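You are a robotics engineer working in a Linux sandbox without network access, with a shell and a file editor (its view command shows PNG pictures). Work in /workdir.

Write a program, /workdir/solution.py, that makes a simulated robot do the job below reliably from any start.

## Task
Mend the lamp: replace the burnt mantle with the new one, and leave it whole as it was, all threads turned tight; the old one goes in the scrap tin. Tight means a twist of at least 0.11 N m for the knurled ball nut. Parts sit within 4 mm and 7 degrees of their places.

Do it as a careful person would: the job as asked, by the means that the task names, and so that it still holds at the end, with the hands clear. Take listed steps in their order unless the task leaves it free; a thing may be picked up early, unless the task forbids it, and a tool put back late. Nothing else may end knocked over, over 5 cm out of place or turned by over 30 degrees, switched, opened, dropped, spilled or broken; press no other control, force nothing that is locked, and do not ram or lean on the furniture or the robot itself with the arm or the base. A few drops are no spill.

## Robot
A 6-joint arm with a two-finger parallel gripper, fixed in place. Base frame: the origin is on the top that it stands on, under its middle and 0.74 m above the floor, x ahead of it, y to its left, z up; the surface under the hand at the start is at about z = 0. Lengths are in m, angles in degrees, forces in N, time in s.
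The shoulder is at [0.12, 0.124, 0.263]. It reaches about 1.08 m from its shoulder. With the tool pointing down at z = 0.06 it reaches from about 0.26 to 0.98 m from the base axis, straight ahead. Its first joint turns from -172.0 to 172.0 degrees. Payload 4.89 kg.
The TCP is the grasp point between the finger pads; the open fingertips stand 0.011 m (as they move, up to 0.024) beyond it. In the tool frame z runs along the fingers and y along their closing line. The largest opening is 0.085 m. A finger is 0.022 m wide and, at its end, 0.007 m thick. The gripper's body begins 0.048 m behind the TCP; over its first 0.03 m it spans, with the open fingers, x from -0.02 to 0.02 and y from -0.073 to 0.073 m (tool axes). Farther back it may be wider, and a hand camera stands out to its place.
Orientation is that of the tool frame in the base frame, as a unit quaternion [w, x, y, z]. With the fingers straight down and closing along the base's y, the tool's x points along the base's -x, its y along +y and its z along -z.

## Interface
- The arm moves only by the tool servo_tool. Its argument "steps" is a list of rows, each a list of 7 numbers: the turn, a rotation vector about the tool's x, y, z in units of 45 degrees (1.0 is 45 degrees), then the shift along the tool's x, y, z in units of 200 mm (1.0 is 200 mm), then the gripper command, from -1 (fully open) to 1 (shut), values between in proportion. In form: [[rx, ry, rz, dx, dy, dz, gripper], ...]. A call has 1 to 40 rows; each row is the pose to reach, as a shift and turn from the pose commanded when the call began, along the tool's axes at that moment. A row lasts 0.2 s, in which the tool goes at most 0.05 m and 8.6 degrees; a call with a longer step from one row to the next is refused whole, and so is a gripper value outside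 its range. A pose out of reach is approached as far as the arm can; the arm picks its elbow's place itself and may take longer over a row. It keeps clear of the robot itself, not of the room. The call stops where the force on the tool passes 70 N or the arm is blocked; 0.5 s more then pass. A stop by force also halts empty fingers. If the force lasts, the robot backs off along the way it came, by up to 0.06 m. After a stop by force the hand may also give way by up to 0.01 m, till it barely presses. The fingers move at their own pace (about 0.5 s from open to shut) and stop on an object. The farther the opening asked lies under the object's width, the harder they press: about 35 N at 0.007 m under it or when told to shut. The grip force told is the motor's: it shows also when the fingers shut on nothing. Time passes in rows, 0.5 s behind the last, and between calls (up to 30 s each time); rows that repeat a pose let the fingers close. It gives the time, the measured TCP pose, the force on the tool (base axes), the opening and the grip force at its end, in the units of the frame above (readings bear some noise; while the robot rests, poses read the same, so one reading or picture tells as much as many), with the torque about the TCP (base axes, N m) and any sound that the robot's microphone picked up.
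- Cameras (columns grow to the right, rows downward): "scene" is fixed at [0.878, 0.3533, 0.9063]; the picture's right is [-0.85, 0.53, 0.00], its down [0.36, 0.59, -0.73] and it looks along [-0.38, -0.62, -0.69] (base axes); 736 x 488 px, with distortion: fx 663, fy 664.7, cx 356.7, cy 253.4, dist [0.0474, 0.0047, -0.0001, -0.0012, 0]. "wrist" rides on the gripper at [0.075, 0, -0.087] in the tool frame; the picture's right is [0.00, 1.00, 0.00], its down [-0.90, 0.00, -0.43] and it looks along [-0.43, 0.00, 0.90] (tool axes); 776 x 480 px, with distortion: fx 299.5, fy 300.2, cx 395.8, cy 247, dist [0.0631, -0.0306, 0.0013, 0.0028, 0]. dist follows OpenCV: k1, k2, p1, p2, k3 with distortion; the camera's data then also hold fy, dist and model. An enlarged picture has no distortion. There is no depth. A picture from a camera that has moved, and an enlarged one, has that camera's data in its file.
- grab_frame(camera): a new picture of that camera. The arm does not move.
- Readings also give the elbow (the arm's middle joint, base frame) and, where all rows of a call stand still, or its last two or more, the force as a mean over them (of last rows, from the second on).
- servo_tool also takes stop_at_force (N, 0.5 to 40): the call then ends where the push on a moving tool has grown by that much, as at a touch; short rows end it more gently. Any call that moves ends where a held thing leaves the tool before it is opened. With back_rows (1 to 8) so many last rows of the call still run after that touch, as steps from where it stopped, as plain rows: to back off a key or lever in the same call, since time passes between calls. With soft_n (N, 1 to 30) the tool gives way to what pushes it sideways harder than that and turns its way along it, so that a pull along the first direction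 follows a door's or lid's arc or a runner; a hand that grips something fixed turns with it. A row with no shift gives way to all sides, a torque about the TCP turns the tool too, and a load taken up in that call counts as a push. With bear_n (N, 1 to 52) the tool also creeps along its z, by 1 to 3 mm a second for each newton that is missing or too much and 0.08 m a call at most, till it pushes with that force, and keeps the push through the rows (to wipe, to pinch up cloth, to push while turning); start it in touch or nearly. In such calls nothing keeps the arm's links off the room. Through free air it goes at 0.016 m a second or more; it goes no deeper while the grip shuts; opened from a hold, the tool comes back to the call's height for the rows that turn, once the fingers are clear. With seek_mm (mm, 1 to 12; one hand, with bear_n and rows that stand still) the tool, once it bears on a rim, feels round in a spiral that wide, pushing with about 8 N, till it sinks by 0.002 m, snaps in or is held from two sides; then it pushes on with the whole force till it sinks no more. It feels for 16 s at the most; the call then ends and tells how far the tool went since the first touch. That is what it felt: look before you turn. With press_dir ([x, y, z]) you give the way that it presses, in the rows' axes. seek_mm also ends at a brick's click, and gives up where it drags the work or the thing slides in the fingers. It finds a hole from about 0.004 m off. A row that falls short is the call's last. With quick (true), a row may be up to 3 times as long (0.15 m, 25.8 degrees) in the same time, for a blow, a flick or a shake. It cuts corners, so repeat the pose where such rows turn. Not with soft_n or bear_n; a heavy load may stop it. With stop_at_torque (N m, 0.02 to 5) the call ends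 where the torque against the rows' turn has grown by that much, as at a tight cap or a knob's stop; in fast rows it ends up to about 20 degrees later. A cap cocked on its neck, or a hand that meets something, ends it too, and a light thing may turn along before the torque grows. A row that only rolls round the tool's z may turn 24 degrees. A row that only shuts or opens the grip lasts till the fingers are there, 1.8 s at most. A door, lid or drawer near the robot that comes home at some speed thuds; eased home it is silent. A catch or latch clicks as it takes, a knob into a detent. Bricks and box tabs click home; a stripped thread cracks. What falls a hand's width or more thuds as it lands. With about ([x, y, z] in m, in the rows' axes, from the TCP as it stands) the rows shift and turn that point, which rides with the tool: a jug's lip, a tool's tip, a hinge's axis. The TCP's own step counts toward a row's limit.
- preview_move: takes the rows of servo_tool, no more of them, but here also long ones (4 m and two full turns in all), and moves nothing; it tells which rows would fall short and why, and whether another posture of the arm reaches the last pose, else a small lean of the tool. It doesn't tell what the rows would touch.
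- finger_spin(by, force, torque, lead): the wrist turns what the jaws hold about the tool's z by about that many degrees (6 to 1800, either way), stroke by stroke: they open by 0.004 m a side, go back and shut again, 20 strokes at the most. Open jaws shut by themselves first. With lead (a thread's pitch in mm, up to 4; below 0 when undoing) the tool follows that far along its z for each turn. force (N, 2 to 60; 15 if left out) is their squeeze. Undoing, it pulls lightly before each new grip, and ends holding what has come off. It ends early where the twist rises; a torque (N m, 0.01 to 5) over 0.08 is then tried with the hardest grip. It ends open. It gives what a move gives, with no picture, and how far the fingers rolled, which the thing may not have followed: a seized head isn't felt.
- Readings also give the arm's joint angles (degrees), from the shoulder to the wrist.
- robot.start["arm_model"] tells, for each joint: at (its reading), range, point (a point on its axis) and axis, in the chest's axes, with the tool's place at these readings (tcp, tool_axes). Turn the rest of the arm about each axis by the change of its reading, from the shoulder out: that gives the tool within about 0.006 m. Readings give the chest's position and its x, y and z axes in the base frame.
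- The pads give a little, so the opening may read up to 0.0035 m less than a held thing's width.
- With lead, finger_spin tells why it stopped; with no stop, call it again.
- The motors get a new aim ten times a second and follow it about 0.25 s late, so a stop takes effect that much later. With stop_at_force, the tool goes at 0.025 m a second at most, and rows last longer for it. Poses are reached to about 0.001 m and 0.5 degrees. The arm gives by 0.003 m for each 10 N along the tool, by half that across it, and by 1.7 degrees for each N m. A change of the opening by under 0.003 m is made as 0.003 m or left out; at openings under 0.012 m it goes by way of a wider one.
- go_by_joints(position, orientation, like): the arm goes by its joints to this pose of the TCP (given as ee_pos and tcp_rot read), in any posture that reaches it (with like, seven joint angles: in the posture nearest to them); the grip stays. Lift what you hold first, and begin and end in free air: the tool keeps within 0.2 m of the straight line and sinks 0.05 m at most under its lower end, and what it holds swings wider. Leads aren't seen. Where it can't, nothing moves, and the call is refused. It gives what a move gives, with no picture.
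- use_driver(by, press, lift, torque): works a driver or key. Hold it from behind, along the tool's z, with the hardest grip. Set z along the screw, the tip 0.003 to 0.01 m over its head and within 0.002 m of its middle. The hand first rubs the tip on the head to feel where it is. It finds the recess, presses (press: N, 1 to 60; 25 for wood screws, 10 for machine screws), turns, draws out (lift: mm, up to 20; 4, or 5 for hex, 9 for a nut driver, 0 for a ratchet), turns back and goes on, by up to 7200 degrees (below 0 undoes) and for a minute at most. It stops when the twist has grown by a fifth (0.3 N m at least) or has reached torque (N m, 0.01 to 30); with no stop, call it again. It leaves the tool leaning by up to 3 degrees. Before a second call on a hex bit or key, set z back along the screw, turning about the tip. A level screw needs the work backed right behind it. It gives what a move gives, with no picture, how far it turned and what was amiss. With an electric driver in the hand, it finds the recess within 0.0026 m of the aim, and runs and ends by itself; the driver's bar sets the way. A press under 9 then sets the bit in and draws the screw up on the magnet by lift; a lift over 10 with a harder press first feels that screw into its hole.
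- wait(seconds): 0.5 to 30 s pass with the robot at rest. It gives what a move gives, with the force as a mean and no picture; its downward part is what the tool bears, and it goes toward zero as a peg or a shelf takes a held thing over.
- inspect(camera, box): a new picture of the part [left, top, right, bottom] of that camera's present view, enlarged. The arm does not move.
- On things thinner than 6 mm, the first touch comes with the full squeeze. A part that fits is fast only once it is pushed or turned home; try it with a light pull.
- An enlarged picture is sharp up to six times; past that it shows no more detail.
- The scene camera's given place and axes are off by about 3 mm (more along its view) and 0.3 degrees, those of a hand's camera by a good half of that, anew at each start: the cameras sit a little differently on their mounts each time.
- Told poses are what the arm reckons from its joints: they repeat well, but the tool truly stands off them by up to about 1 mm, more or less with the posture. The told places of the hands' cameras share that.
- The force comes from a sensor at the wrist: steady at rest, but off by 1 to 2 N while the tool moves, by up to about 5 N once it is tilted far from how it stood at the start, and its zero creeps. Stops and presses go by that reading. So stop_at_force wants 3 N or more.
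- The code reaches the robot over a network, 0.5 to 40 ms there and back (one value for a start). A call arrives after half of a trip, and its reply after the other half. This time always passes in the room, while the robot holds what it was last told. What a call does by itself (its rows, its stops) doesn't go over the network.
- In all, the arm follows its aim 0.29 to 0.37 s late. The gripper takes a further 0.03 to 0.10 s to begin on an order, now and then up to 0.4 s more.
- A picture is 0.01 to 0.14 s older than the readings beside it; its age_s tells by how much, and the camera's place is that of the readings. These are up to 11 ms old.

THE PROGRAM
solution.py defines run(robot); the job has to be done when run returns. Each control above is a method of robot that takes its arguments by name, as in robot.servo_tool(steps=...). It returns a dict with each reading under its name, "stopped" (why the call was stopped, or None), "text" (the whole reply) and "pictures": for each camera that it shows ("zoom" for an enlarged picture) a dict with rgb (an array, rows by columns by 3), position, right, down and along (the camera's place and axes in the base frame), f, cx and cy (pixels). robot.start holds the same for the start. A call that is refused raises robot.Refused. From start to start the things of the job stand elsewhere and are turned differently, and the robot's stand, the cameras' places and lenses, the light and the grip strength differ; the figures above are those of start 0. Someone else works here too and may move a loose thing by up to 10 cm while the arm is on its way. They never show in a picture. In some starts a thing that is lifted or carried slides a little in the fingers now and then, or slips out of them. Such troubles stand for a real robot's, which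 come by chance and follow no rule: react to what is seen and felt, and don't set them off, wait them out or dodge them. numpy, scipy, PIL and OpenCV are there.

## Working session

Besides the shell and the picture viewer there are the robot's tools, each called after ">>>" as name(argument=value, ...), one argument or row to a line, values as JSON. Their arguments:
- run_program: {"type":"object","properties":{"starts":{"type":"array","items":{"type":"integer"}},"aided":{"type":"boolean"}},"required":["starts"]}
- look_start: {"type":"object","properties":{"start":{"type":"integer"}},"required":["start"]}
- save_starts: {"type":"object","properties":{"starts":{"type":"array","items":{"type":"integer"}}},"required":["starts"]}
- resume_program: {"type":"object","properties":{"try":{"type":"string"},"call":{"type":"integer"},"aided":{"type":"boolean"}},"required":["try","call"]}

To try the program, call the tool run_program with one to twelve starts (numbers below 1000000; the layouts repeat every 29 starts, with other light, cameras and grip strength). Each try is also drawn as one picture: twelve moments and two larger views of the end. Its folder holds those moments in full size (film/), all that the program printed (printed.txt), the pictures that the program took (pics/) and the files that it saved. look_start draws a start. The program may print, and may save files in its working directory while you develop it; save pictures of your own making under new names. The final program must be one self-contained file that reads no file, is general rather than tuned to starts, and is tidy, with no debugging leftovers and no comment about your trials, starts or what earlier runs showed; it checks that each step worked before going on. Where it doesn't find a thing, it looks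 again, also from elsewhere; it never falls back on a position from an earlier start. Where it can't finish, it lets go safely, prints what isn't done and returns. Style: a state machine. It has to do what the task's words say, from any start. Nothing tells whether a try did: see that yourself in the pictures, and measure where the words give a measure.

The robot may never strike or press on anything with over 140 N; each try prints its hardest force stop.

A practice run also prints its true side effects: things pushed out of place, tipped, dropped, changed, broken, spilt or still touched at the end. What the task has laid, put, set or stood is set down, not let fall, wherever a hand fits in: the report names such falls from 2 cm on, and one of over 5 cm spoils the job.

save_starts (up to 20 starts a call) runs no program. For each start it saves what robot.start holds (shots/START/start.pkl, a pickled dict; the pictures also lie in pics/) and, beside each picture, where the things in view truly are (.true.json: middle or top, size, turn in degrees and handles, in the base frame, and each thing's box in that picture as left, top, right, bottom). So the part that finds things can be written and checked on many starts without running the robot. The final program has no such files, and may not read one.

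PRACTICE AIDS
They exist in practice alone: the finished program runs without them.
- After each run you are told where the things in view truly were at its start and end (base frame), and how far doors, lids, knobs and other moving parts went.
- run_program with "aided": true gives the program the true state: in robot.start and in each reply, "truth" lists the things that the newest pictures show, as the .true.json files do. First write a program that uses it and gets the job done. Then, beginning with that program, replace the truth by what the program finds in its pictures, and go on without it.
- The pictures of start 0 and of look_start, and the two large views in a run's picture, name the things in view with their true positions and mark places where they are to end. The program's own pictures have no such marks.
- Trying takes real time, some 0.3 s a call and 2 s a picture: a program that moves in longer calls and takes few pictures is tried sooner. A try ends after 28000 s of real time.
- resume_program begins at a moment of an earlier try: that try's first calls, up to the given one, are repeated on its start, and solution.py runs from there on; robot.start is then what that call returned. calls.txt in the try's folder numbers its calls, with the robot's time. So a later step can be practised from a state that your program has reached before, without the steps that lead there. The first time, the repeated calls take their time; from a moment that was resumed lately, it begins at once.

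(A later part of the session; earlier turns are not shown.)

>>> run_program(
  starts=[100,101,102,103,104,105,106,107,108,109,110,111],
  aided=false,
)

```text
start 100: the program ran to its end; ended at 692 s after 338 calls; force stops 0; side effects: none; picture: runs/029_start100/film.png
truly, at the start (base frame, m): camp lamp base middle [0.633, -0.213, 0.118], turned 139.0 degrees; white mantle middle [0.651, -0.229, 0.139], turned 139.0 degrees; new mantle middle [0.451, -0.322, 0.023], turned -138.0 degrees; glass globe middle [0.633, -0.213, 0.143], turned 139.0 degrees; lamp hood middle [0.633, -0.213, 0.198], turned 139.0 degrees; rain cover middle [0.633, -0.213, 0.222], turned 139.0 degrees; knurled ball nut middle [0.633, -0.213, 0.242], turned 139.0 degrees; burnt mantle middle [0.614, -0.197, 0.139], turned 139.0 degrees; mantle scrap top [0.817, -0.3, 0.004], turned 152.0 degrees
truly, at the end (base frame, m): camp lamp base middle [0.633, -0.213, 0.118], turned 139.0 degrees; white mantle middle [0.651, -0.229, 0.139], turned 139.0 degrees; new mantle middle [0.614, -0.198, 0.139], turned -76.0 degrees; glass globe middle [0.633, -0.213, 0.143], turned 140.0 degrees; lamp hood middle [0.633, -0.213, 0.198], turned 134.0 degrees; rain cover middle [0.633, -0.214, 0.222], turned 139.0 degrees; knurled ball nut middle [0.633, -0.213, 0.242], turned 4.0 degrees; burnt mantle middle [0.812, -0.301, 0.027], turned 35.0 degrees; mantle scrap top [0.817, -0.3, 0.004], turned 152.0 degrees; scrap tin middle [0.817, -0.3, 0.011], turned 152.0 degrees
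The ball nut is set aside.
The rain cover is set aside.
The hood is set aside.
The globe is set aside.
The burnt mantle is put in the scrap tin.
The new mantle is fitted to the lamp.
The globe is fitted to the lamp.
The hood is fitted to the lamp.
The rain cover is fitted to the lamp.
The ball nut is fitted to the lamp.
The lamp is mended and the burnt mantle is in the scrap tin.

start 101: the program ran to its end; ended at 735 s after 355 calls; force stops 0; side effects: none; picture: runs/029_start101/film.png
truly, at the start (base frame, m): camp lamp base middle [0.567, -0.184, 0.118], turned -73.0 degrees; new mantle middle [0.543, -0.559, 0.023], turned 3.0 degrees; glass globe middle [0.567, -0.184, 0.143], turned -73.0 degrees; lamp hood middle [0.567, -0.184, 0.198], turned -73.0 degrees; rain cover middle [0.567, -0.184, 0.222], turned -73.0 degrees; knurled ball nut middle [0.567, -0.184, 0.242], turned -73.0 degrees; burnt mantle middle [0.574, -0.207, 0.139], turned -73.0 degrees; mantle scrap top [0.418, -0.254, 0.004], turned -51.0 degrees
truly, at the end (base frame, m): camp lamp base middle [0.567, -0.184, 0.118], turned -73.0 degrees; white mantle middle [0.56, -0.162, 0.139], turned -73.0 degrees; new mantle middle [0.574, -0.207, 0.139], turned 64.0 degrees; glass globe middle [0.467, -0.585, 0.045], turned -73.0 degrees; lamp hood middle [0.647, -0.405, 0.017], turned -73.0 degrees; rain cover middle [0.347, -0.444, 0.008], turned -74.0 degrees; knurled ball nut middle [0.507, -0.424, 0.011], turned 73.0 degrees; burnt mantle middle [0.417, -0.251, 0.027], turned -133.0 degrees; mantle scrap top [0.418, -0.254, 0.004], turned -51.0 degrees
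The ball nut is set aside.
The rain cover is set aside.
The hood is set aside.
The globe is set aside.
The burnt mantle is put in the scrap tin.
The new mantle is fitted to the lamp.
SEAT, globe: the arm would meet the robot's body
SEAT, globe: the arm would meet the robot's body
PICK, globe: it sticks
PICK, globe: the jaws did not close on the globe
SEAT, globe: the arm would meet the robot's body
SEAT, globe: the arm would meet the robot's body
SEAT, globe: the arm would meet the robot's body
Not done: the globe is not fitted to the lamp.
Not done: the hood is not fitted to the lamp.
Not done: the rain cover is not fitted to the lamp.
Not done: the ball nut is not fitted to the lamp.

start 102: the program ran to its end; ended at 739 s after 354 calls; force stops 0; side effects: none; picture: runs/029_start102/film.png
truly, at the start (base frame, m): camp lamp base middle [0.512, -0.257, 0.118], turned 135.0 degrees; white mantle middle [0.528, -0.274, 0.139], turned 135.0 degrees; new mantle middle [0.299, -0.216, 0.023], turned 150.0 degrees; glass globe middle [0.512, -0.257, 0.143], turned 135.0 degrees; lamp hood middle [0.512, -0.257, 0.198], turned 135.0 degrees; rain cover middle [0.512, -0.257, 0.222], turned 135.0 degrees; knurled ball nut middle [0.512, -0.257, 0.242], turned 135.0 degrees; burnt mantle middle [0.495, -0.24, 0.139], turned 135.0 degrees; mantle scrap top [0.704, -0.227, 0.004], turned 144.0 degrees
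truly, at the end (base frame, m): camp lamp base middle [0.512, -0.257, 0.118], turned 134.0 degrees; white mantle middle [0.528, -0.274, 0.139], turned 134.0 degrees; new mantle middle [0.495, -0.241, 0.139], turned -121.0 degrees; glass globe middle [0.511, -0.257, 0.143], turned 133.0 degrees; lamp hood middle [0.512, -0.257, 0.198], turned 128.0 degrees; rain cover middle [0.512, -0.257, 0.222], turned 136.0 degrees; knurled ball nut middle [0.512, -0.257, 0.242], turned 10.0 degrees; burnt mantle middle [0.699, -0.227, 0.027], turned -9.0 degrees; mantle scrap top [0.704, -0.227, 0.004], turned 144.0 degrees; scrap tin middle [0.704, -0.227, 0.011], turned 144.0 degrees
The ball nut is set aside.
The rain cover is set aside.
The hood is set aside.
The globe is set aside.
The burnt mantle is put in the scrap tin.
The new mantle is fitted to the lamp.
The globe is fitted to the lamp.
The hood is fitted to the lamp.
The rain cover is fitted to the lamp.
The ball nut is fitted to the lamp.
The lamp is mended and the burnt mantle is in the scrap tin.

start 103: the program ran to its end; ended at 693 s after 343 calls; force stops 0; side effects: none; picture: runs/029_start103/film.png
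truly, at the start (base frame, m): camp lamp base middle [0.593, -0.232, 0.118], turned -177.0 degrees; white mantle middle [0.617, -0.231, 0.139], turned -177.0 degrees; new mantle middle [0.749, -0.092, 0.023], turned -46.0 degrees; glass globe middle [0.593, -0.232, 0.143], turned -177.0 degrees; lamp hood middle [0.593, -0.232, 0.198], turned -177.0 degrees; rain cover middle [0.593, -0.232, 0.222], turned -177.0 degrees; knurled ball nut middle [0.593, -0.232, 0.242], turned -177.0 degrees; burnt mantle middle [0.569, -0.233, 0.139], turned -177.0 degrees; mantle scrap top [0.811, -0.233, 0.004], turned 152.0 degrees
truly, at the end (base frame, m): camp lamp base middle [0.594, -0.232, 0.118], turned -178.0 degrees; white mantle middle [0.618, -0.232, 0.139], turned -178.0 degrees; glass globe middle [0.594, -0.233, 0.143], turned 177.0 degrees; lamp hood middle [0.594, -0.233, 0.198], turned -179.0 degrees; rain cover middle [0.594, -0.233, 0.222], turned 177.0 degrees; knurled ball nut middle [0.594, -0.232, 0.242], turned 50.0 degrees; burnt mantle middle [0.807, -0.231, 0.027], turned -73.0 degrees; mantle scrap top [0.811, -0.233, 0.004], turned 152.0 degrees; scrap tin middle [0.811, -0.233, 0.011], turned 152.0 degrees
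The ball nut is set aside.
The rain cover is set aside.
The hood is set aside.
The globe is set aside.
The burnt mantle is put in the scrap tin.
The new mantle is fitted to the lamp.
The globe is fitted to the lamp.
The hood is fitted to the lamp.
The rain cover is fitted to the lamp.
The ball nut is fitted to the lamp.
The lamp is mended and the burnt mantle is in the scrap tin.

start 104: the program ran to its end; ended at 667 s after 341 calls; force stops 0; side effects: none; picture: runs/029_start104/film.png
truly, at the start (base frame, m): camp lamp base middle [0.602, -0.307, 0.118], turned 126.0 degrees; white mantle middle [0.616, -0.326, 0.139], turned 126.0 degrees; new mantle middle [0.396, -0.352, 0.023], turned 125.0 degrees; glass globe middle [0.602, -0.307, 0.143], turned 126.0 degrees; lamp hood middle [0.602, -0.307, 0.198], turned 126.0 degrees; rain cover middle [0.602, -0.307, 0.222], turned 126.0 degrees; knurled ball nut middle [0.602, -0.307, 0.242], turned 126.0 degrees; burnt mantle middle [0.587, -0.287, 0.139], turned 126.0 degrees; mantle scrap top [0.863, -0.386, 0.004], turned 150.0 degrees; camp lamp leaflet middle [0.187, -0.576, 0.133], turned -167.0 degrees
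truly, at the end (base frame, m): camp lamp base middle [0.602, -0.306, 0.118], turned 126.0 degrees; white mantle middle [0.616, -0.326, 0.139], turned 126.0 degrees; new mantle middle [0.588, -0.287, 0.139], turned 155.0 degrees; glass globe middle [0.602, -0.306, 0.143], turned 125.0 degrees; lamp hood middle [0.603, -0.306, 0.198], turned 127.0 degrees; rain cover middle [0.603, -0.306, 0.222], turned 124.0 degrees; knurled ball nut middle [0.602, -0.306, 0.242], turned -5.0 degrees; burnt mantle middle [0.868, -0.387, 0.027], turned -173.0 degrees; mantle scrap top [0.863, -0.386, 0.004], turned 150.0 degrees; scrap tin middle [0.863, -0.386, 0.011], turned 150.0 degrees
The ball nut is set aside.
The rain cover is set aside.
The hood is set aside.
The globe is set aside.
The burnt mantle is put in the scrap tin.
The new mantle is fitted to the lamp.
The globe is fitted to the lamp.
The hood is fitted to the lamp.
The rain cover is fitted to the lamp.
The ball nut is fitted to the lamp.
The lamp is mended and the burnt mantle is in the scrap tin.

start 105: the program ran to its end; ended at 687 s after 356 calls; force stops 0; side effects: none; picture: runs/029_start105/film.png
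truly, at the start (base frame, m): camp lamp base middle [0.643, -0.148, 0.118], turned -157.0 degrees; white mantle middle [0.665, -0.139, 0.139], turned -157.0 degrees; new mantle middle [0.301, -0.195, 0.023], turned 157.0 degrees; glass globe middle [0.643, -0.148, 0.143], turned -157.0 degrees; lamp hood middle [0.643, -0.148, 0.198], turned -157.0 degrees; rain cover middle [0.643, -0.148, 0.222], turned -157.0 degrees; knurled ball nut middle [0.643, -0.148, 0.242], turned -157.0 degrees; burnt mantle middle [0.621, -0.158, 0.139], turned -157.0 degrees; mantle scrap top [0.812, -0.353, 0.004], turned 161.0 degrees
truly, at the end (base frame, m): camp lamp base middle [0.644, -0.148, 0.118], turned -157.0 degrees; white mantle middle [0.666, -0.138, 0.139], turned -157.0 degrees; glass globe middle [0.644, -0.147, 0.143], turned -157.0 degrees; lamp hood middle [0.644, -0.147, 0.198], turned -157.0 degrees; rain cover middle [0.644, -0.148, 0.222], turned -156.0 degrees; knurled ball nut middle [0.644, -0.148, 0.242], turned 76.0 degrees; burnt mantle middle [0.815, -0.35, 0.027], turned -127.0 degrees; mantle scrap top [0.812, -0.353, 0.004], turned 161.0 degrees; scrap tin middle [0.812, -0.353, 0.011], turned 161.0 degrees
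The ball nut is set aside.
The rain cover is set aside.
The hood is set aside.
The globe is set aside.
The burnt mantle is put in the scrap tin.
The new mantle is fitted to the lamp.
The globe is fitted to the lamp.
The hood is fitted to the lamp.
The rain cover is fitted to the lamp.
The ball nut is fitted to the lamp.
The lamp is mended and the burnt mantle is in the scrap tin.

start 106: the program ran to its end; ended at 668 s after 339 calls; force stops 0; side effects: none; picture: runs/029_start106/film.png
truly, at the start (base frame, m): camp lamp base middle [0.678, -0.152, 0.118], turned 136.0 degrees; white mantle middle [0.695, -0.169, 0.139], turned 136.0 degrees; new mantle middle [0.456, -0.089, 0.023], turned -113.0 degrees; glass globe middle [0.678, -0.152, 0.143], turned 136.0 degrees; lamp hood middle [0.678, -0.152, 0.198], turned 136.0 degrees; rain cover middle [0.678, -0.152, 0.222], turned 136.0 degrees; knurled ball nut middle [0.678, -0.152, 0.242], turned 136.0 degrees; burnt mantle middle [0.66, -0.135, 0.139], turned 136.0 degrees; mantle scrap top [0.882, -0.134, 0.004], turned -147.0 degrees
truly, at the end (base frame, m): camp lamp base middle [0.678, -0.152, 0.118], turned 136.0 degrees; white mantle middle [0.696, -0.168, 0.139], turned 136.0 degrees; new mantle middle [0.661, -0.135, 0.139], turned 139.0 degrees; glass globe middle [0.678, -0.152, 0.143], turned 133.0 degrees; lamp hood middle [0.679, -0.151, 0.198], turned 139.0 degrees; rain cover middle [0.679, -0.151, 0.222], turned 144.0 degrees; knurled ball nut middle [0.678, -0.152, 0.242], turned 5.0 degrees; burnt mantle middle [0.882, -0.13, 0.027], turned -88.0 degrees; mantle scrap top [0.882, -0.134, 0.004], turned -147.0 degrees; scrap tin middle [0.882, -0.134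, 0.011], turned -147.0 degrees
The ball nut is set aside.
The rain cover is set aside.
The hood is set aside.
The globe is set aside.
The burnt mantle is put in the scrap tin.
The new mantle is fitted to the lamp.
The globe is fitted to the lamp.
The hood is fitted to the lamp.
The rain cover is fitted to the lamp.
The ball nut is fitted to the lamp.
The lamp is mended and the burnt mantle is in the scrap tin.

start 107: the program ran to its end; ended at 733 s after 369 calls; force stops 0; side effects: none; picture: runs/029_start107/film.png
truly, at the start (base frame, m): camp lamp base middle [0.501, -0.319, 0.118], turned -177.0 degrees; white mantle middle [0.525, -0.317, 0.139], turned -177.0 degrees; new mantle middle [0.432, -0.115, 0.023], turned -155.0 degrees; glass globe middle [0.501, -0.319, 0.143], turned -177.0 degrees; lamp hood middle [0.501, -0.319, 0.198], turned -177.0 degrees; rain cover middle [0.501, -0.319, 0.222], turned -177.0 degrees; knurled ball nut middle [0.501, -0.319, 0.242], turned -177.0 degrees; burnt mantle middle [0.477, -0.32, 0.139], turned -177.0 degrees; mantle scrap top [0.645, -0.266, 0.004], turned 88.0 degrees; camp lamp leaflet middle [0.156, -0.488, 0.133], turned -168.0 degrees
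truly, at the end (base frame, m): camp lamp base middle [0.502, -0.318, 0.118], turned -177.0 degrees; white mantle middle [0.526, -0.316, 0.139], turned -178.0 degrees; new mantle middle [0.478, -0.319, 0.139], turned 146.0 degrees; glass globe middle [0.502, -0.318, 0.143], turned -179.0 degrees; lamp hood middle [0.502, -0.317, 0.198], turned -178.0 degrees; rain cover middle [0.502, -0.317, 0.222], turned -178.0 degrees; knurled ball nut middle [0.502, -0.318, 0.242], turned 36.0 degrees; burnt mantle middle [0.649, -0.265, 0.027], turned -177.0 degrees; mantle scrap top [0.645, -0.266, 0.004], turned 88.0 degrees; scrap tin middle [0.645, -0.266, 0.011], turned 88.0 degrees
The ball nut is set aside.
The rain cover is set aside.
The hood is set aside.
The globe is set aside.
The burnt mantle is put in the scrap tin.
The new mantle is fitted to the lamp.
The globe is fitted to the lamp.
The hood is fitted to the lamp.
The rain cover is fitted to the lamp.
PICK, ball nut: the jaws did not close on the ball nut
The ball nut is fitted to the lamp.
The lamp is mended and the burnt mantle is in the scrap tin.

start 108: the program ran to its end; ended at 698 s after 348 calls; force stops 0; side effects: none; picture: runs/029_start108/film.png
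truly, at the start (base frame, m): camp lamp base middle [0.334, 0.72, 0.118], turned -100.0 degrees; white mantle middle [0.338, 0.743, 0.139], turned -100.0 degrees; new mantle middle [0.222, 0.53, 0.023], turned -46.0 degrees; glass globe middle [0.334, 0.72, 0.143], turned -100.0 degrees; lamp hood middle [0.334, 0.72, 0.198], turned -100.0 degrees; rain cover middle [0.334, 0.72, 0.222], turned -100.0 degrees; knurled ball nut middle [0.334, 0.72, 0.242], turned -100.0 degrees; burnt mantle middle [0.33, 0.696, 0.139], turned -100.0 degrees; mantle scrap top [0.105, 0.747, 0.004], turned -71.0 degrees
truly, at the end (base frame, m): camp lamp base middle [0.334, 0.72, 0.118], turned -100.0 degrees; white mantle middle [0.338, 0.743, 0.139], turned -100.0 degrees; new mantle middle [0.329, 0.696, 0.139], turned -91.0 degrees; glass globe middle [0.334, 0.719, 0.143], turned -103.0 degrees; lamp hood middle [0.333, 0.72, 0.198], turned -101.0 degrees; rain cover middle [0.334, 0.721, 0.222], turned -101.0 degrees; knurled ball nut middle [0.334, 0.72, 0.242], turned 130.0 degrees; burnt mantle middle [0.105, 0.745, 0.027], turned 125.0 degrees; mantle scrap top [0.105, 0.747, 0.004], turned -71.0 degrees
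The ball nut is set aside.
The rain cover is set aside.
The hood is set aside.
PARK, globe: the arm would meet the robot's body
The globe is set aside.
The burnt mantle is put in the scrap tin.
The new mantle is fitted to the lamp.
The globe is fitted to the lamp.
The hood is fitted to the lamp.
The rain cover is fitted to the lamp.
The ball nut is fitted to the lamp.
The lamp is mended and the burnt mantle is in the scrap tin.

start 109: the program ran to its end; ended at 719 s after 413 calls; force stops 0; side effects: none; picture: runs/029_start109/film.png
truly, at the start (base frame, m): camp lamp base middle [0.648, -0.224, 0.118], turned -117.0 degrees; white mantle middle [0.659, -0.203, 0.139], turned -117.0 degrees; new mantle middle [0.444, -0.263, 0.023], turned -30.0 degrees; glass globe middle [0.648, -0.224, 0.143], turned -117.0 degrees; lamp hood middle [0.648, -0.224, 0.198], turned -117.0 degrees; rain cover middle [0.648, -0.224, 0.222], turned -117.0 degrees; knurled ball nut middle [0.648, -0.224, 0.242], turned -117.0 degrees; burnt mantle middle [0.637, -0.245, 0.139], turned -117.0 degrees; mantle scrap top [0.894, -0.277, 0.004], turned -154.0 degrees
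truly, at the end (base frame, m): camp lamp base middle [0.648, -0.224, 0.118], turned -117.0 degrees; white mantle middle [0.659, -0.203, 0.139], turned -117.0 degrees; new mantle middle [0.444, -0.263, 0.023], turned -30.0 degrees; glass globe middle [0.648, -0.224, 0.143], turned -117.0 degrees; lamp hood middle [0.648, -0.224, 0.198], turned -117.0 degrees; rain cover middle [0.697, 0.077, 0.008], turned -38.0 degrees; knurled ball nut middle [0.467, -0.124, 0.011], turned -28.0 degrees; burnt mantle middle [0.637, -0.245, 0.139], turned -117.0 degrees; mantle scrap top [0.894, -0.277, 0.004], turned -154.0 degrees; scrap tin middle [0.894, -0.277, 0.011], turned -154.0 degrees
The ball nut is set aside.
PARK, rain cover: it left the fingers
LOCATE, rain cover: it is nowhere to be seen
LOCATE, rain cover: it is nowhere to be seen
LOCATE, rain cover: it is nowhere to be seen
LOCATE, rain cover: it is nowhere to be seen
LOCATE, rain cover: it is nowhere to be seen
LOCATE, rain cover: it is nowhere to be seen
LOCATE, rain cover: it is nowhere to be seen
LOCATE, rain cover: it is nowhere to be seen
LOCATE, rain cover: it is nowhere to be seen
LOCATE, rain cover: it is nowhere to be seen
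LOCATE, rain cover: it is nowhere to be seen
LOCATE, rain cover: it is nowhere to be seen
LOCATE, rain cover: it is nowhere to be seen
Not done: the rain cover is not set aside.
Not done: the hood is not set aside.
Not done: the globe is not set aside.
Not done: the burnt mantle is not put in the scrap tin.
Not done: the new mantle is not fitted to the lamp.
Not done: the globe is not fitted to the lamp.
Not done: the hood is not fitted to the lamp.
Not done: the rain cover is not fitted to the lamp.
Not done: the ball nut is not fitted to the lamp.

start 110: the program ran to its end; ended at 696 s after 355 calls; force stops 0; side effects: none; picture: runs/029_start110/film.png
truly, at the start (base frame, m): camp lamp base middle [0.533, -0.355, 0.118], turned -135.0 degrees; white mantle middle [0.55, -0.338, 0.139], turned -135.0 degrees; new mantle middle [0.38, -0.292, 0.023], turned 22.0 degrees; glass globe middle [0.533, -0.355, 0.143], turned -135.0 degrees; lamp hood middle [0.533, -0.355, 0.198], turned -135.0 degrees; rain cover middle [0.533, -0.355, 0.222], turned -135.0 degrees; knurled ball nut middle [0.533, -0.355, 0.242], turned -135.0 degrees; burnt mantle middle [0.516, -0.372, 0.139], turned -135.0 degrees; mantle scrap top [0.79, -0.316, 0.004], turned -175.0 degrees
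truly, at the end (base frame, m): camp lamp base middle [0.533, -0.355, 0.118], turned -136.0 degrees; white mantle middle [0.55, -0.339, 0.139], turned -136.0 degrees; glass globe middle [0.533, -0.355, 0.143], turned -138.0 degrees; lamp hood middle [0.533, -0.356, 0.198], turned -137.0 degrees; rain cover middle [0.533, -0.355, 0.222], turned -137.0 degrees; knurled ball nut middle [0.533, -0.355, 0.242], turned 98.0 degrees; burnt mantle middle [0.785, -0.317, 0.027], turned -11.0 degrees; mantle scrap top [0.79, -0.316, 0.004], turned -175.0 degrees; scrap tin middle [0.79, -0.316, 0.011], turned -175.0 degrees
The ball nut is set aside.
The rain cover is set aside.
The hood is set aside.
The globe is set aside.
The burnt mantle is put in the scrap tin.
The new mantle is fitted to the lamp.
The globe is fitted to the lamp.
The hood is fitted to the lamp.
The rain cover is fitted to the lamp.
The ball nut is fitted to the lamp.
The lamp is mended and the burnt mantle is in the scrap tin.

start 111: the program ran to its end; ended at 746 s after 348 calls; force stops 0; side effects: none; picture: runs/029_start111/film.png
truly, at the start (base frame, m): camp lamp base middle [0.683, -0.394, 0.118], turned 169.0 degrees; white mantle middle [0.706, -0.398, 0.139], turned 169.0 degrees; new mantle middle [0.529, -0.307, 0.023], turned -52.0 degrees; glass globe middle [0.683, -0.394, 0.143], turned 169.0 degrees; lamp hood middle [0.683, -0.394, 0.198], turned 169.0 degrees; rain cover middle [0.683, -0.394, 0.222], turned 169.0 degrees; knurled ball nut middle [0.683, -0.394, 0.242], turned 169.0 degrees; burnt mantle middle [0.659, -0.389, 0.139], turned 169.0 degrees; mantle scrap top [0.832, -0.178, 0.004], turned 159.0 degrees; camp lamp leaflet middle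 [0.314, -0.542, 0.133], turned 171.0 degrees
truly, at the end (base frame, m): camp lamp base middle [0.683, -0.393, 0.118], turned 168.0 degrees; white mantle middle [0.707, -0.398, 0.139], turned 168.0 degrees; new mantle middle [0.66, -0.389, 0.139], turned 38.0 degrees; glass globe middle [0.683, -0.394, 0.143], turned 168.0 degrees; lamp hood middle [0.683, -0.393, 0.198], turned 169.0 degrees; rain cover middle [0.683, -0.393, 0.222], turned 170.0 degrees; knurled ball nut middle [0.683, -0.393, 0.242], turned 22.0 degrees; burnt mantle middle [0.838, -0.179, 0.027], turned 169.0 degrees; mantle scrap top [0.832, -0.178, 0.004], turned 159.0 degrees
The ball nut is set aside.
The rain cover is set aside.
The hood is set aside.
The globe is set aside.
The burnt mantle is put in the scrap tin.
The new mantle is fitted to the lamp.
The globe is fitted to the lamp.
The hood is fitted to the lamp.
The rain cover is fitted to the lamp.
The ball nut is fitted to the lamp.
The lamp is mended and the burnt mantle is in the scrap tin.
```

```bash
cd /workdir && ls runs | tail -20 && cat src/1_head.py src/2_parts.py
```

```text
021_start16
022_start16
023_start16
024_start16
025_start16
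026_start16
027_start16
028_start16
029_start100
029_start101
029_start102
029_start103
029_start104
029_start105
029_start106
029_start107
029_start108
029_start109
029_start110
029_start111
"""Mend the camp lamp: take it apart, exchange the burnt mantle, and put it together again.

The job is a state machine (see Job). Each state looks for its part with the hand camera,
moves it under force guard and checks the outcome; a state that fails is entered anew.
Lengths are in m, angles in degrees, forces in N, places in the base frame.
"""
from dataclasses import dataclass, replace
from enum import Enum, auto
from functools import cached_property
from itertools import product

import cv2
import numpy as np
from scipy import ndimage
from scipy.optimize import least_squares
from scipy.spatial import cKDTree
from scipy.spatial.transform import Rotation

UP = np.array([0.0, 0.0, 1.0])
RING = np.array([[np.cos(a), np.sin(a), 0.0] for a in np.radians(np.arange(0, 360, 5))])


class Setback(Exception):
    """A step did not work out; its state may be tried again."""


def at_height(place, z):
    return np.array([place[0], place[1], z], float)


def bearing(degrees):
    return np.array([np.cos(np.radians(degrees)), np.sin(np.radians(degrees)), 0.0])


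def angle_of(vector):
    return float(np.degrees(np.arctan2(vector[1], vector[0])))


def wrap(degrees):
    return (degrees + 180.0) % 360.0 - 180.0


def apart(a, b):
    """Level distance between places."""
    return np.linalg.norm(np.asarray(a)[..., :2] - np.asarray(b)[..., :2], axis=-1)


def turn(rotation_vector):
    return Rotation.from_rotvec(rotation_vector).as_matrix()


def facing(heading):
    """Upright axes with x along heading."""
    return turn(UP * np.radians(heading))


def leaning(heading, lean):
    """Axes whose z leans from upright towards heading."""
    return facing(heading) @ turn([0.0, np.radians(lean), 0.0])


def tool_axes(heading, tilt=0.0):
    """Tool axes with the camera looking along heading and the fingers swung that way by tilt."""
    return leaning(heading, 180.0 - tilt)


def tip_reach(opening):
    """How far the fingertips stand beyond the TCP at this opening."""
    link = 0.057
    return 0.024 - link + np.sqrt(link ** 2 - (opening / 2 - 0.005) ** 2)


def profile(*rings_mm):
    """The rings (radius, height) of a turned body, given in mm."""
    return np.array(rings_mm, float) / 1000.0


# ---------------------------------------------------------------- the things of the job

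@dataclass(frozen=True, eq=False)
class Thing:
    name: str
    colour: str         # name of its mask in Colours
    outlines: tuple     # profiles whose outlines show from above; heights count from the foot
    radius: float
    height: float

    @property
    def core(self):
        """Points that show in its colour."""
        return np.concatenate([RING[::9] * 0.8 * r + UP * z for r, z in self.outlines[0][1:]])

    @property
    def small(self):
        return self.radius < 0.03


class Patch(Thing):
    """A thing that is found by its colour alone."""


@dataclass(frozen=True, eq=False)
class Part(Thing):
    seat: float         # height of its foot on the lamp
    entry: float        # height of its foot where it meets what guides it there
    grip: tuple         # place of the TCP from its foot: ahead, to the left, up
    width: float        # what the jaws read on it
    opening: float      # opening with which the jaws pass it
    tilt: float = 0.0   # swing of the hand that keeps it off the lamp's rod
    squeeze: float = 0.0    # opening asked for to hold it

    @property
    def bite(self):
        """How far the fingertips reach down over it."""
        return self.height + tip_reach(self.width) - self.grip[2]

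    def grip_place(self, foot, heading):
        return foot + facing(heading) @ self.grip


@dataclass(frozen=True, eq=False)
class Fallen:
    """A part that has fallen over."""
    patch: Thing        # what shows from afar, whichever way it lies
    outlines: tuple     # the first is its whole profile
    waist: float        # how far from its foot the pads take it
    leans: tuple = (90,)    # angles from upright at which it comes to rest
    underside: tuple = ()   # outlines that show when its foot points up
    least: float = 0.6      # support that a match needs
    jaws: Part = None       # how it is gripped, if not as when it stands

    def foot_height(self, lean):
        return np.max(self.outlines[0] @ [abs(np.sin(np.radians(lean))), -np.cos(np.radians(lean))])


MANTLE = profile((11.4, 0), (11.4, 14), (11.7, 24), (11.4, 34.5), (7, 43), (3.5, 45))
BALL = profile((6.9, 0), (11.4, 4.1), (11.4, 14.3), (7.9, 19.2), (2, 21.3))
BRIM = profile((72, 7), (72, 9))

NUT = Part("ball nut", "gold", (BALL,), 0.0115, 0.0213,
           seat=0.2305, entry=0.236, grip=(0, 0, 0.0265), width=0.0228, opening=0.036)
COVER = Part("rain cover", "grey", (profile((40, 0), (40, 1.5)), profile((12, 16.5))), 0.040, 0.0165,
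             seat=0.214, entry=0.236, grip=(0, 0, 0.0325), width=0.024, opening=0.040)
HOOD = Part("hood", "teal", (BRIM, profile((27, 33))), 0.072, 0.033,
            seat=0.181, entry=0.2195, grip=(0, 0, 0.0405), width=0.0535, opening=0.070)
GLOBE = Part("globe", "clear", (profile((51, 89.9), (51, 90)), profile((47.5, 90))), 0.051, 0.090,
             seat=0.098, entry=0.106, grip=(0.005, 0.049, 0.092), width=0.005, opening=0.020, tilt=-35)
BURNT, NEW = (Part(name, colour, (MANTLE,), 0.0115, 0.045, seat=0.116, entry=0.128, grip=(0, 0, 0.034),
                   width=0.0224, opening=0.036, tilt=12, squeeze=0.020)
              for name, colour in (("burnt mantle", "black"), ("new mantle", "pale")))
FALLEN = {
    NUT: Fallen(NUT, (BALL,), 0.010, (90, 126, 158, 180), (BALL[:1], profile((4.1, 0))), 0.83),
    HOOD: Fallen(Thing("hood", "teal", (profile((72, 24), (72, 26)), profile((44.5, 33))), 0.072, 0.033),
                 (profile((44.5, 0), (72, 7), (72, 9), (27, 33)),), -0.007, (180,), (profile((44.5, 0)),),
                 jaws=replace(HOOD, grip=(0, 0.043, 0), width=0.005, opening=0.020)),
    GLOBE: Fallen(Patch("glass", "glassy", (profile((51, 0), (51, 50), (25, 70)),), 0.065, 0.102),
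                  (profile((51, 0), (51, 90)), profile((47.5, 0), (47.5, 90))), 0.082),
    **{part: Fallen(Patch("mantle", part.colour, (profile((11, 0), (11, 12), (4, 20)),), 0.02, 0.023),
                    (MANTLE,), 0.016) for part in (BURNT, NEW)}}

TIN = Patch("scrap tin", "grey", (profile((50, 0), (50, 15), (30, 15), (10, 15)),), 0.065, 0.022)
CLOSED_LAMP = Thing("lamp", "teal", (BRIM + [0, HOOD.seat],), 0.072, 0.252)
OPEN_LAMP = Thing("lamp", "grey", (profile((56.5, 98), (57.5, 106)), profile((54.5, 106))), 0.066, 0.236)
PEG = Thing("peg", "gold", (profile((9.5, 114), (9.5, 116)), profile((3, 128))), 0.0095, 0.128)
LAMP_BULK = profile((66, 20), (66, 50), (62, 80), (58, 106), (36, 135), (36, 160),
                    (3, 190), (3, 215), (3, 236))
GLOBE_FOOT = profile((47.5, 0))
PEG_OUT = 0.0245
PITCH = 0.001
TIN_FLOOR = 0.004
```

```bash
cd /workdir && cat src/5_arm.py
```

```text
# ---------------------------------------------------------------- moving

SHOULDER = np.array([0.06, 0.0, 0.263])
UPPER_ARM, FOREARM = 0.425, 0.392
HAND_BALLS = np.array([(0, 0.015, -0.005, 0.018), (0, -0.015, -0.005, 0.018), (0, 0.04, -0.055, 0.03),
                       (0, -0.04, -0.055, 0.03), (0.08, 0, -0.102, 0.032), (0, 0, -0.11, 0.055),
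                       (0, 0, -0.17, 0.045), (0, 0, -0.242, 0.06)])
OVER_ALL = 0.295    # nothing on the table stands higher
LOOK_HEIGHT = 0.31
SURVEY_HEIGHT = 0.46
OWN_STAND = (np.zeros(3), 0.23)     # the robot keeps clear of this by itself


def between(start, end, share):
    """A place on the way from start to end that leads round the shoulder."""
    first, last = angle_of(start - SHOULDER), angle_of(end - SHOULDER)
    span = apart(start, SHOULDER) * (1 - share) + apart(end, SHOULDER) * share
    place = SHOULDER + bearing(first + share * wrap(last - first)) * span
    return at_height(place, start[2] * (1 - share) + end[2] * share)


class Posture:
    """The arm for tool poses at some places: balls round its links, its roll joint, its reach."""

    def __init__(self, places, heading, tilt, wall=Wall()):
        axes, places = tool_axes(heading, tilt), np.atleast_2d(places)
        hand = places[:, None] + HAND_BALLS[:, :3] @ axes.T
        wrist = hand[:, -1]
        out, span = wrist - SHOULDER, apart(wrist, SHOULDER)
        swing = np.arctan2(out[:, 1], out[:, 0]) - np.arcsin(np.minimum(0.134 / span, 1))
        left = np.column_stack([-np.sin(swing), np.cos(swing), np.zeros_like(swing)])
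        back = np.cross(left, axes[:, 2])
        back /= np.linalg.norm(back, axis=1, keepdims=True)
        knuckle = wrist + 0.1 * back
        end = knuckle - 0.127 * left
        stretch = np.linalg.norm(end - SHOULDER, axis=1, keepdims=True)
        along = (end - SHOULDER) / stretch
        run = (UPPER_ARM ** 2 - FOREARM ** 2 + stretch ** 2) / (2 * stretch)
        rise = np.sqrt(np.maximum(UPPER_ARM ** 2 - run ** 2, 0))
        elbow = SHOULDER + run * along + rise * np.cross(along, left)
        links = [knuckle, (knuckle + end) / 2] + [end + (elbow - end) * k / 6 for k in range(6)]
        self.centres = np.concatenate([hand, np.stack(links, axis=1)], axis=1)
        self.radii = np.append(HAND_BALLS[:, 3], [0.06] * 3 + [0.05] * 5)
        self.roll = np.degrees(np.arctan2(np.cross(back, axes[:, 0]) @ axes[:, 2], back @ axes[:, 0]))
        self.wall_gap = (wall.gap(self.centres) - self.radii).min(axis=1)
        self.sound = ((span > 0.2) & (stretch[:, 0] < 0.805) & (np.abs(self.roll) < 168)
                      & (self.wall_gap > 0.02) & (self.centres[:, 2:, 2] > self.radii[2:]).all(axis=1))
        self.cramp = np.maximum(0.29 - span, 0)
        outward = self.cramp - np.maximum(stretch[:, 0] - 0.795, 0) * 1.2
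        self.relief = (np.cross(left, UP) * outward[:, None]
                       + bearing(wall.azimuth) * np.minimum(self.wall_gap - 0.03, 0)[:, None])


class Righting:
    """A grip on a fallen part from which a swing of the hand, forth or back, turns it up by an angle."""

    def __init__(self, part, foot, azimuth, lean, angle, forth):
        form, axis, swing = FALLEN[part], leaning(azimuth, lean)[:, 2], angle if forth else -angle
        self.jaws, self.angle = form.jaws or part, angle
        self.heading = azimuth if forth else azimuth + 180
        self.tilt = -swing / 2 - (np.copysign(7, swing) if part is GLOBE else 7)
        self.axes = leaning(self.heading, swing)
        leans, tilts = np.array([lean, lean - angle]), np.radians([self.tilt, self.tilt + swing])
        heights = [form.foot_height(a) + form.waist * np.cos(np.radians(a)) for a in leans]
        bite = min(0.012, *((heights - 0.011 * np.abs(np.sin(tilts)) - 0.0015) / np.cos(tilts)))
        waist, reach = foot + axis * form.waist, tip_reach(self.jaws.width)
        self.foot = waist - self.axes[:, 2] * heights[1]
        self.place = waist + tool_axes(self.heading, self.tilt) @ [0, self.jaws.grip[1], bite - reach]
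        self.approach = self.place + (axis if part is GLOBE else UP) * 0.03

    @property
    def pose(self):
        return self.place, self.heading, self.tilt

    @classmethod
    def ways(cls, part, lie):
        """The grips that suit this match; by an angle of 0 the part is only fetched to a better place."""
        foot, axis, lean = lie.place, lie.axes[:, 2], lie.lean
        if part is GLOBE:
            grips = [(foot, angle_of(axis), 90, 90), (foot + axis * part.height, angle_of(-axis), 90, 90)]
        else:
            azimuths = range(0, 360, 30) if lean > 170 else [angle_of(axis)]
            angles = [0] if part is HOOD else [lean if lean < 100 else lean - 90, 0]
            grips = [(foot, azimuth, lean, angle) for azimuth, angle in product(azimuths, angles)]
        return [cls(part, *grip, forth) for grip, forth in product(grips, (True, False))]


class Hold:
    """Where a part sits in the fingers: its foot and upright axes, in the tool's axes."""

    def __init__(self, part, arm, foot, axes=None, jaws=None):
        self.part, self.jaws, self.seen = part, jaws or part, False
        self.balks = 0      # how often the part has met the table too early
        self.misses = 0     # how often it has not gone down to its seat
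        self.offset = arm.axes.T @ (foot - arm.place)
        self.offset[1] = -self.jaws.grip[1]
        self.first_depth = self.offset[2]
        self.axes = arm.axes.T @ (facing(arm.heading) if axes is None else axes)

    def outline(self, tcp, tool):
        rings = np.concatenate(self.part.outlines)
        points = np.concatenate([RING[::3] * radius + UP * z for radius, z in rings])
        return tcp + (self.offset + points @ self.axes.T) @ tool.T

    def watch(self, view):
        """Measure the hold in a view, first as it was, then as if the part had slid or swung."""
        outlines = self.part.outlines + ((GLOBE_FOOT,) if self.part is GLOBE else ())
        foot, axes = view.tcp + view.tool @ self.offset, view.tool @ self.axes
        match = fit(view, outlines, foot, axes, 0.0015, (0.001, 0.0003, 0.0003), (0.3, 0.3))
        if match.support < 0.75 or apart(match.place, foot) > 0.0012:
            pads, matches = view.tcp + view.tool[:, 2] * 0.015, []
            for slide, swing in product((0.0, 0.004, 0.008), (0, -6, 6)):
                swung = turn(view.tool[:, 1] * np.radians(swing))
                matches.append(fit(view, outlines, pads + swung @ (foot - pads) + view.tool[:, 2] * slide,
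                                   swung @ axes, 0.003, (0.003, 0.0005, 0.003), (0.5, 3)))
            for match in matches:
                match.support -= 0.8 * np.linalg.norm(match.axes[:, 2] - axes[:, 2])
            match = best_match(view, self.part, matches)
        self.seen = match is not None
        if self.seen:
            self.offset = view.tool.T @ (match.place - view.tcp)
            self.axes = view.tool.T @ match.axes
        if self.part is not GLOBE:
            view.hide(self.outline(view.tcp, view.tool), margin=6)

    @property
    def upright_tilt(self):
        """The hand's tilt at which the part stands upright."""
        return float(np.degrees(np.arctan2(-self.axes[0, 2], -self.axes[2, 2])))

    @property
    def is_sound(self):
        """Whether the part is seen to sit well enough in the fingers to be fitted."""
        lean, slide = abs(self.upright_tilt - self.part.tilt), self.offset[2] - self.first_depth
        if self.part is NUT and (lean > 4 or np.linalg.norm(self.offset[:2]) > 0.0015):
            return False
        return self.seen and lean <= 6 and slide < 0.65 * self.part.bite

    def pose_for(self, foot, heading):
        """The hand's place, heading and tilt at which the part stands on this foot."""
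        return foot - tool_axes(heading, self.upright_tilt) @ self.offset, heading, self.upright_tilt


class Arm:
    """The robot's controls in the base frame; the tool's turn is given as heading and tilt."""

    def __init__(self, robot):
        self.robot, self.reading = robot, robot.start
        self.opening = robot.start["width"]
        self.mount = np.zeros(6)
        self.wall = Wall()
        self.hold = None
        self.bumps = []     # places and headings at which something was in the hand's way

    @property
    def place(self):
        return np.array(self.reading["ee_pos"], float)

    @property
    def axes(self):
        return Rotation.from_quat(np.roll(self.reading["tcp_rot"], -1)).as_matrix()

    @property
    def heading(self):
        return wrap(angle_of(self.axes[:, 1]) - 90.0)

    @property
    def tilt(self):
        return float(np.degrees(np.arcsin(self.axes[:, 2] @ bearing(self.heading))))

    @property
    def roll_joint(self):
        return self.reading["joint angles"][-1]

    @property
    def travel_height(self):
        hang = np.hypot(*self.hold.offset[::2]) if self.hold else 0.0
        return max(OVER_ALL + hang, LOOK_HEIGHT)

    def steps(self, rows):
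        jaws = float(np.clip(1 - 2 * self.opening / 0.085, -1, 1))
        return [[*(np.array(row) / [45, 45, 45, 0.2, 0.2, 0.2]).tolist(), jaws] for row in rows]

    def row_to(self, place, heading, tilt):
        spin = Rotation.from_matrix(self.axes.T @ tool_axes(heading, tilt)).as_rotvec(degrees=True)
        return np.concatenate([spin, self.axes.T @ (place - self.place)])

    def swing_to(self, place, heading, tilt):
        """The change of heading, the short way or the long, that keeps the roll joint in its range."""
        swing = wrap(heading - self.heading)
        return swing + 360 * round((self.roll_joint - swing - Posture(place, heading, tilt).roll[0]) / 360)

    def meets_itself(self, place, heading, tilt):
        """Whether the arm would meet the robot's body in coming down on this pose."""
        rows = np.array([self.row_to(at_height(place, z), heading, tilt) for z in (LOOK_HEIGHT, place[2])])
        swing = self.swing_to(place, heading, tilt)
        if abs(swing) > 90 and swing * rows[0, 2] > 0:
            rows[:, :3] *= 1 - 360 / np.linalg.norm(rows[0, :3])
        return "body" in self.robot.preview_move(steps=self.steps(rows))["text"]

    def eased(self, place, heading, tilt):
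        """A near place at the same height that is within reach and keeps the arm off the wall."""
        for _ in range(4):
            place = place + Posture(place, heading, tilt, self.wall).relief[0]
        return place

    def route(self, place, heading, tilt, step, ease):
        """Poses (x, y, z, heading, tilt) on the way to this one, a row apart."""
        first = np.array([self.heading, self.tilt])
        change = np.array([self.swing_to(place, heading, tilt), tilt - self.tilt])
        poses = np.array([[*between(self.place, place, share), *(first + share * change)]
                          for share in np.linspace(0, 1, 21)])
        for pose in poses[1:-1] if ease else ():
            pose[:3] = self.eased(pose[:3], *pose[3:])
        legs = np.diff(poses, axis=0)
        rows = np.maximum(np.linalg.norm(legs[:, :3], axis=1) / step, np.linalg.norm(legs[:, 3:], axis=1) / 8)
        rows = np.append(0, np.cumsum(rows + 1e-9))
        marks = np.linspace(0, rows[-1], int(np.ceil(rows[-1])) + 1)[1:]
        return np.column_stack([np.interp(marks, rows, values) for values in poses.T])

    def servo(self, rows, **guard):
        """Run rows of a turn and a shift in the tool's axes; tells whether the guard stopped them."""
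        axes = self.axes
        self.reading = self.robot.servo_tool(steps=self.steps(rows), **guard)
        stop = self.reading["stopped"]
        if "robot's body" in self.reading["text"]:
            self.back_off(rows[-1][:3], axes @ rows[-1][3:])
            raise Setback("the arm would meet the robot's body")
        if self.hold and not self.grips(self.hold.jaws):
            raise Setback("it left the fingers")
        if stop and (not guard or "blocked" in stop):
            raise Setback(f"the arm was stopped: {stop}")
        return bool(stop)

    def back_off(self, spin, shift):
        """Undo the last stretch of a move, so that the arm never rests at the limit that ended it."""
        share = 1 / max(np.linalg.norm(spin) / 16, np.linalg.norm(shift) / 0.05, 1)
        row = -share * np.append(spin, self.axes.T @ shift)
        self.reading = self.robot.servo_tool(steps=self.steps([row / 3, row * 2 / 3, row]))

    def rest(self, rows=2):
        self.servo([np.zeros(6)] * rows)

    def move(self, place, heading=None, tilt=None, step=0.04, force=None, ease=False):
        """Go to a pose; with force, stop at a touch and tell whether there was one."""
        poses = self.route(place, self.heading if heading is None else heading,
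                           self.tilt if tilt is None else tilt, step, ease)
        most = 20 if np.ptp(poses[:, 3]) > 150 else 39
        for leg in np.array_split(poses, int(np.ceil(len(poses) / most))):
            rows = [self.row_to(pose[:3], *pose[3:]) for pose in leg]
            if self.servo(rows + rows[-1:], **({"stop_at_force": force} if force else {})):
                return True
        if np.linalg.norm(self.place - place) > 0.006:
            raise Setback("the arm fell short of its aim")
        return False

    def glide(self, place, force):
        """Go straight to a place with the tool turned as it is; tells whether a touch stopped it."""
        row = np.append(np.zeros(3), self.axes.T @ (place - self.place))
        count = int(np.clip(np.linalg.norm(row) / 0.003, 1, 39))
        return self.servo([row * min(k + 1, count) / count for k in range(count + 1)], stop_at_force=force)

    def rise(self, height=None):
        height = self.travel_height if height is None else height
        if self.place[2] < height - 0.003:
            self.move(at_height(self.place, height), step=0.03)

    def go(self, place, heading, tilt=0.0):
        """Cross to a place over all that stands about, and come down on it feeling the way."""
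        turning = np.hypot(wrap(heading - self.heading), tilt - self.tilt)
        if turning > 10 or apart(place, self.place) > 0.09:
            self.rise()
        level = max(place[2], min(self.place[2], self.travel_height))
        self.move(at_height(place, level), heading, tilt, ease=level > self.travel_height - 0.005)
        if level > place[2] + 0.002 and self.move(place, heading, tilt, step=0.015, force=6):
            self.bumps += [] if self.hold else [(place, heading)]
            raise Setback("something is in the hand's way")
        self.move(place, heading, tilt)

    def roll(self, degrees, sink=0.0, pace=23.0, **guard):
        """Turn about the tool's axis, clockwise from above; tells whether the guard stopped it."""
        count = max(int(np.ceil(abs(degrees) / pace)), 1)
        return self.servo([np.array([0, 0, degrees, 0, 0, sink]) * k / count
                           for k in range(1, count + 1)], **guard)

    def roll_to(self, angle, pace=23.0):
        """Bring the roll joint to this angle."""
        self.roll(wrap(angle) - self.roll_joint, pace=pace)
        if abs(wrap(angle) - self.roll_joint) > 5:
            raise Setback("the wrist fell short of its turn")

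    def set_jaws(self, opening):
        if opening != self.opening:
            self.opening = opening
            self.rest()

    def grips(self, part):
        return abs(self.reading["width"] - part.width) < 0.0038 and self.reading["grip_force"] > 2

    def grasp(self, part):
        self.set_jaws(part.squeeze)
        if part.squeeze and self.reading["grip_force"] < 12:
            self.set_jaws(part.squeeze - 0.003)
        if not self.grips(part):
            self.set_jaws(part.opening)
            raise Setback(f"the jaws did not close on the {part.name}")

    def release(self, part):
        self.hold = None
        self.set_jaws(part.opening)

    def loosen(self, part):
        if self.opening <= part.squeeze:
            self.set_jaws(part.opening)

    def feel(self, name, count):
        """The mean of several readings of the force or the torque, at rest."""
        values = []
        for _ in range(count):
            self.rest(1)
            values.append(self.reading[name])
        return np.mean(values, axis=0)

    def viewpoint(self, point, height, heading, tilt=0.0):
        """The pose at this height from which the camera sees point past the load, as far as in reach."""
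        roll = Posture(point, heading, tilt).roll[0]
        heading += roll - np.clip(roll, -160, 160)
        above = np.radians(15 + 230 * (self.hold.part.radius if self.hold else 0.0))
        axes = tool_axes(heading, tilt)
        ray, camera = axes @ CAMERA_AXES @ [0, -np.sin(above), np.cos(above)], axes @ CAMERA_PLACE
        place = point - camera - ray * (point[2] - height - camera[2]) / ray[2]
        high = self.eased(at_height(place, max(height, self.travel_height)), heading, tilt)
        return self.eased(at_height(high, height), heading, tilt), heading, tilt

    def look(self, points=None):
        """A view from the hand camera: the whole of it, or enlarged on these points and the load."""
        if points is None:
            picture = self.robot.grab_frame(camera="wrist")["pictures"]["wrist"]
        else:
            if self.hold:
                points = np.concatenate([points, self.hold.outline(self.place, self.axes)])
            picture = self.robot.inspect(camera="wrist", box=self.box_round(points))["pictures"]["zoom"]
        view = View(picture, self.place, self.reading["width"], self.mount)
        if self.hold:
            self.hold.watch(view)
        return view

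    def box_round(self, points):
        lens = self.robot.start["pictures"]["wrist"]
        whole = np.array(lens["rgb"].shape[1::-1])
        local = ((points - self.place) @ self.axes - CAMERA_PLACE) @ CAMERA_AXES
        pixels = local[:, :2] / local[:, 2:] * lens["f"] + [lens["cx"], lens["cy"]]
        low, high = pixels.min(axis=0) - 12, pixels.max(axis=0) + 12
        size = whole * np.clip(((high - low) / whole).max(), 0.2, 0.9)
        corner = np.clip((low + high - size) / 2, 0, whole - size)
        return [int(value) for value in (*corner, *(corner + size))]
```

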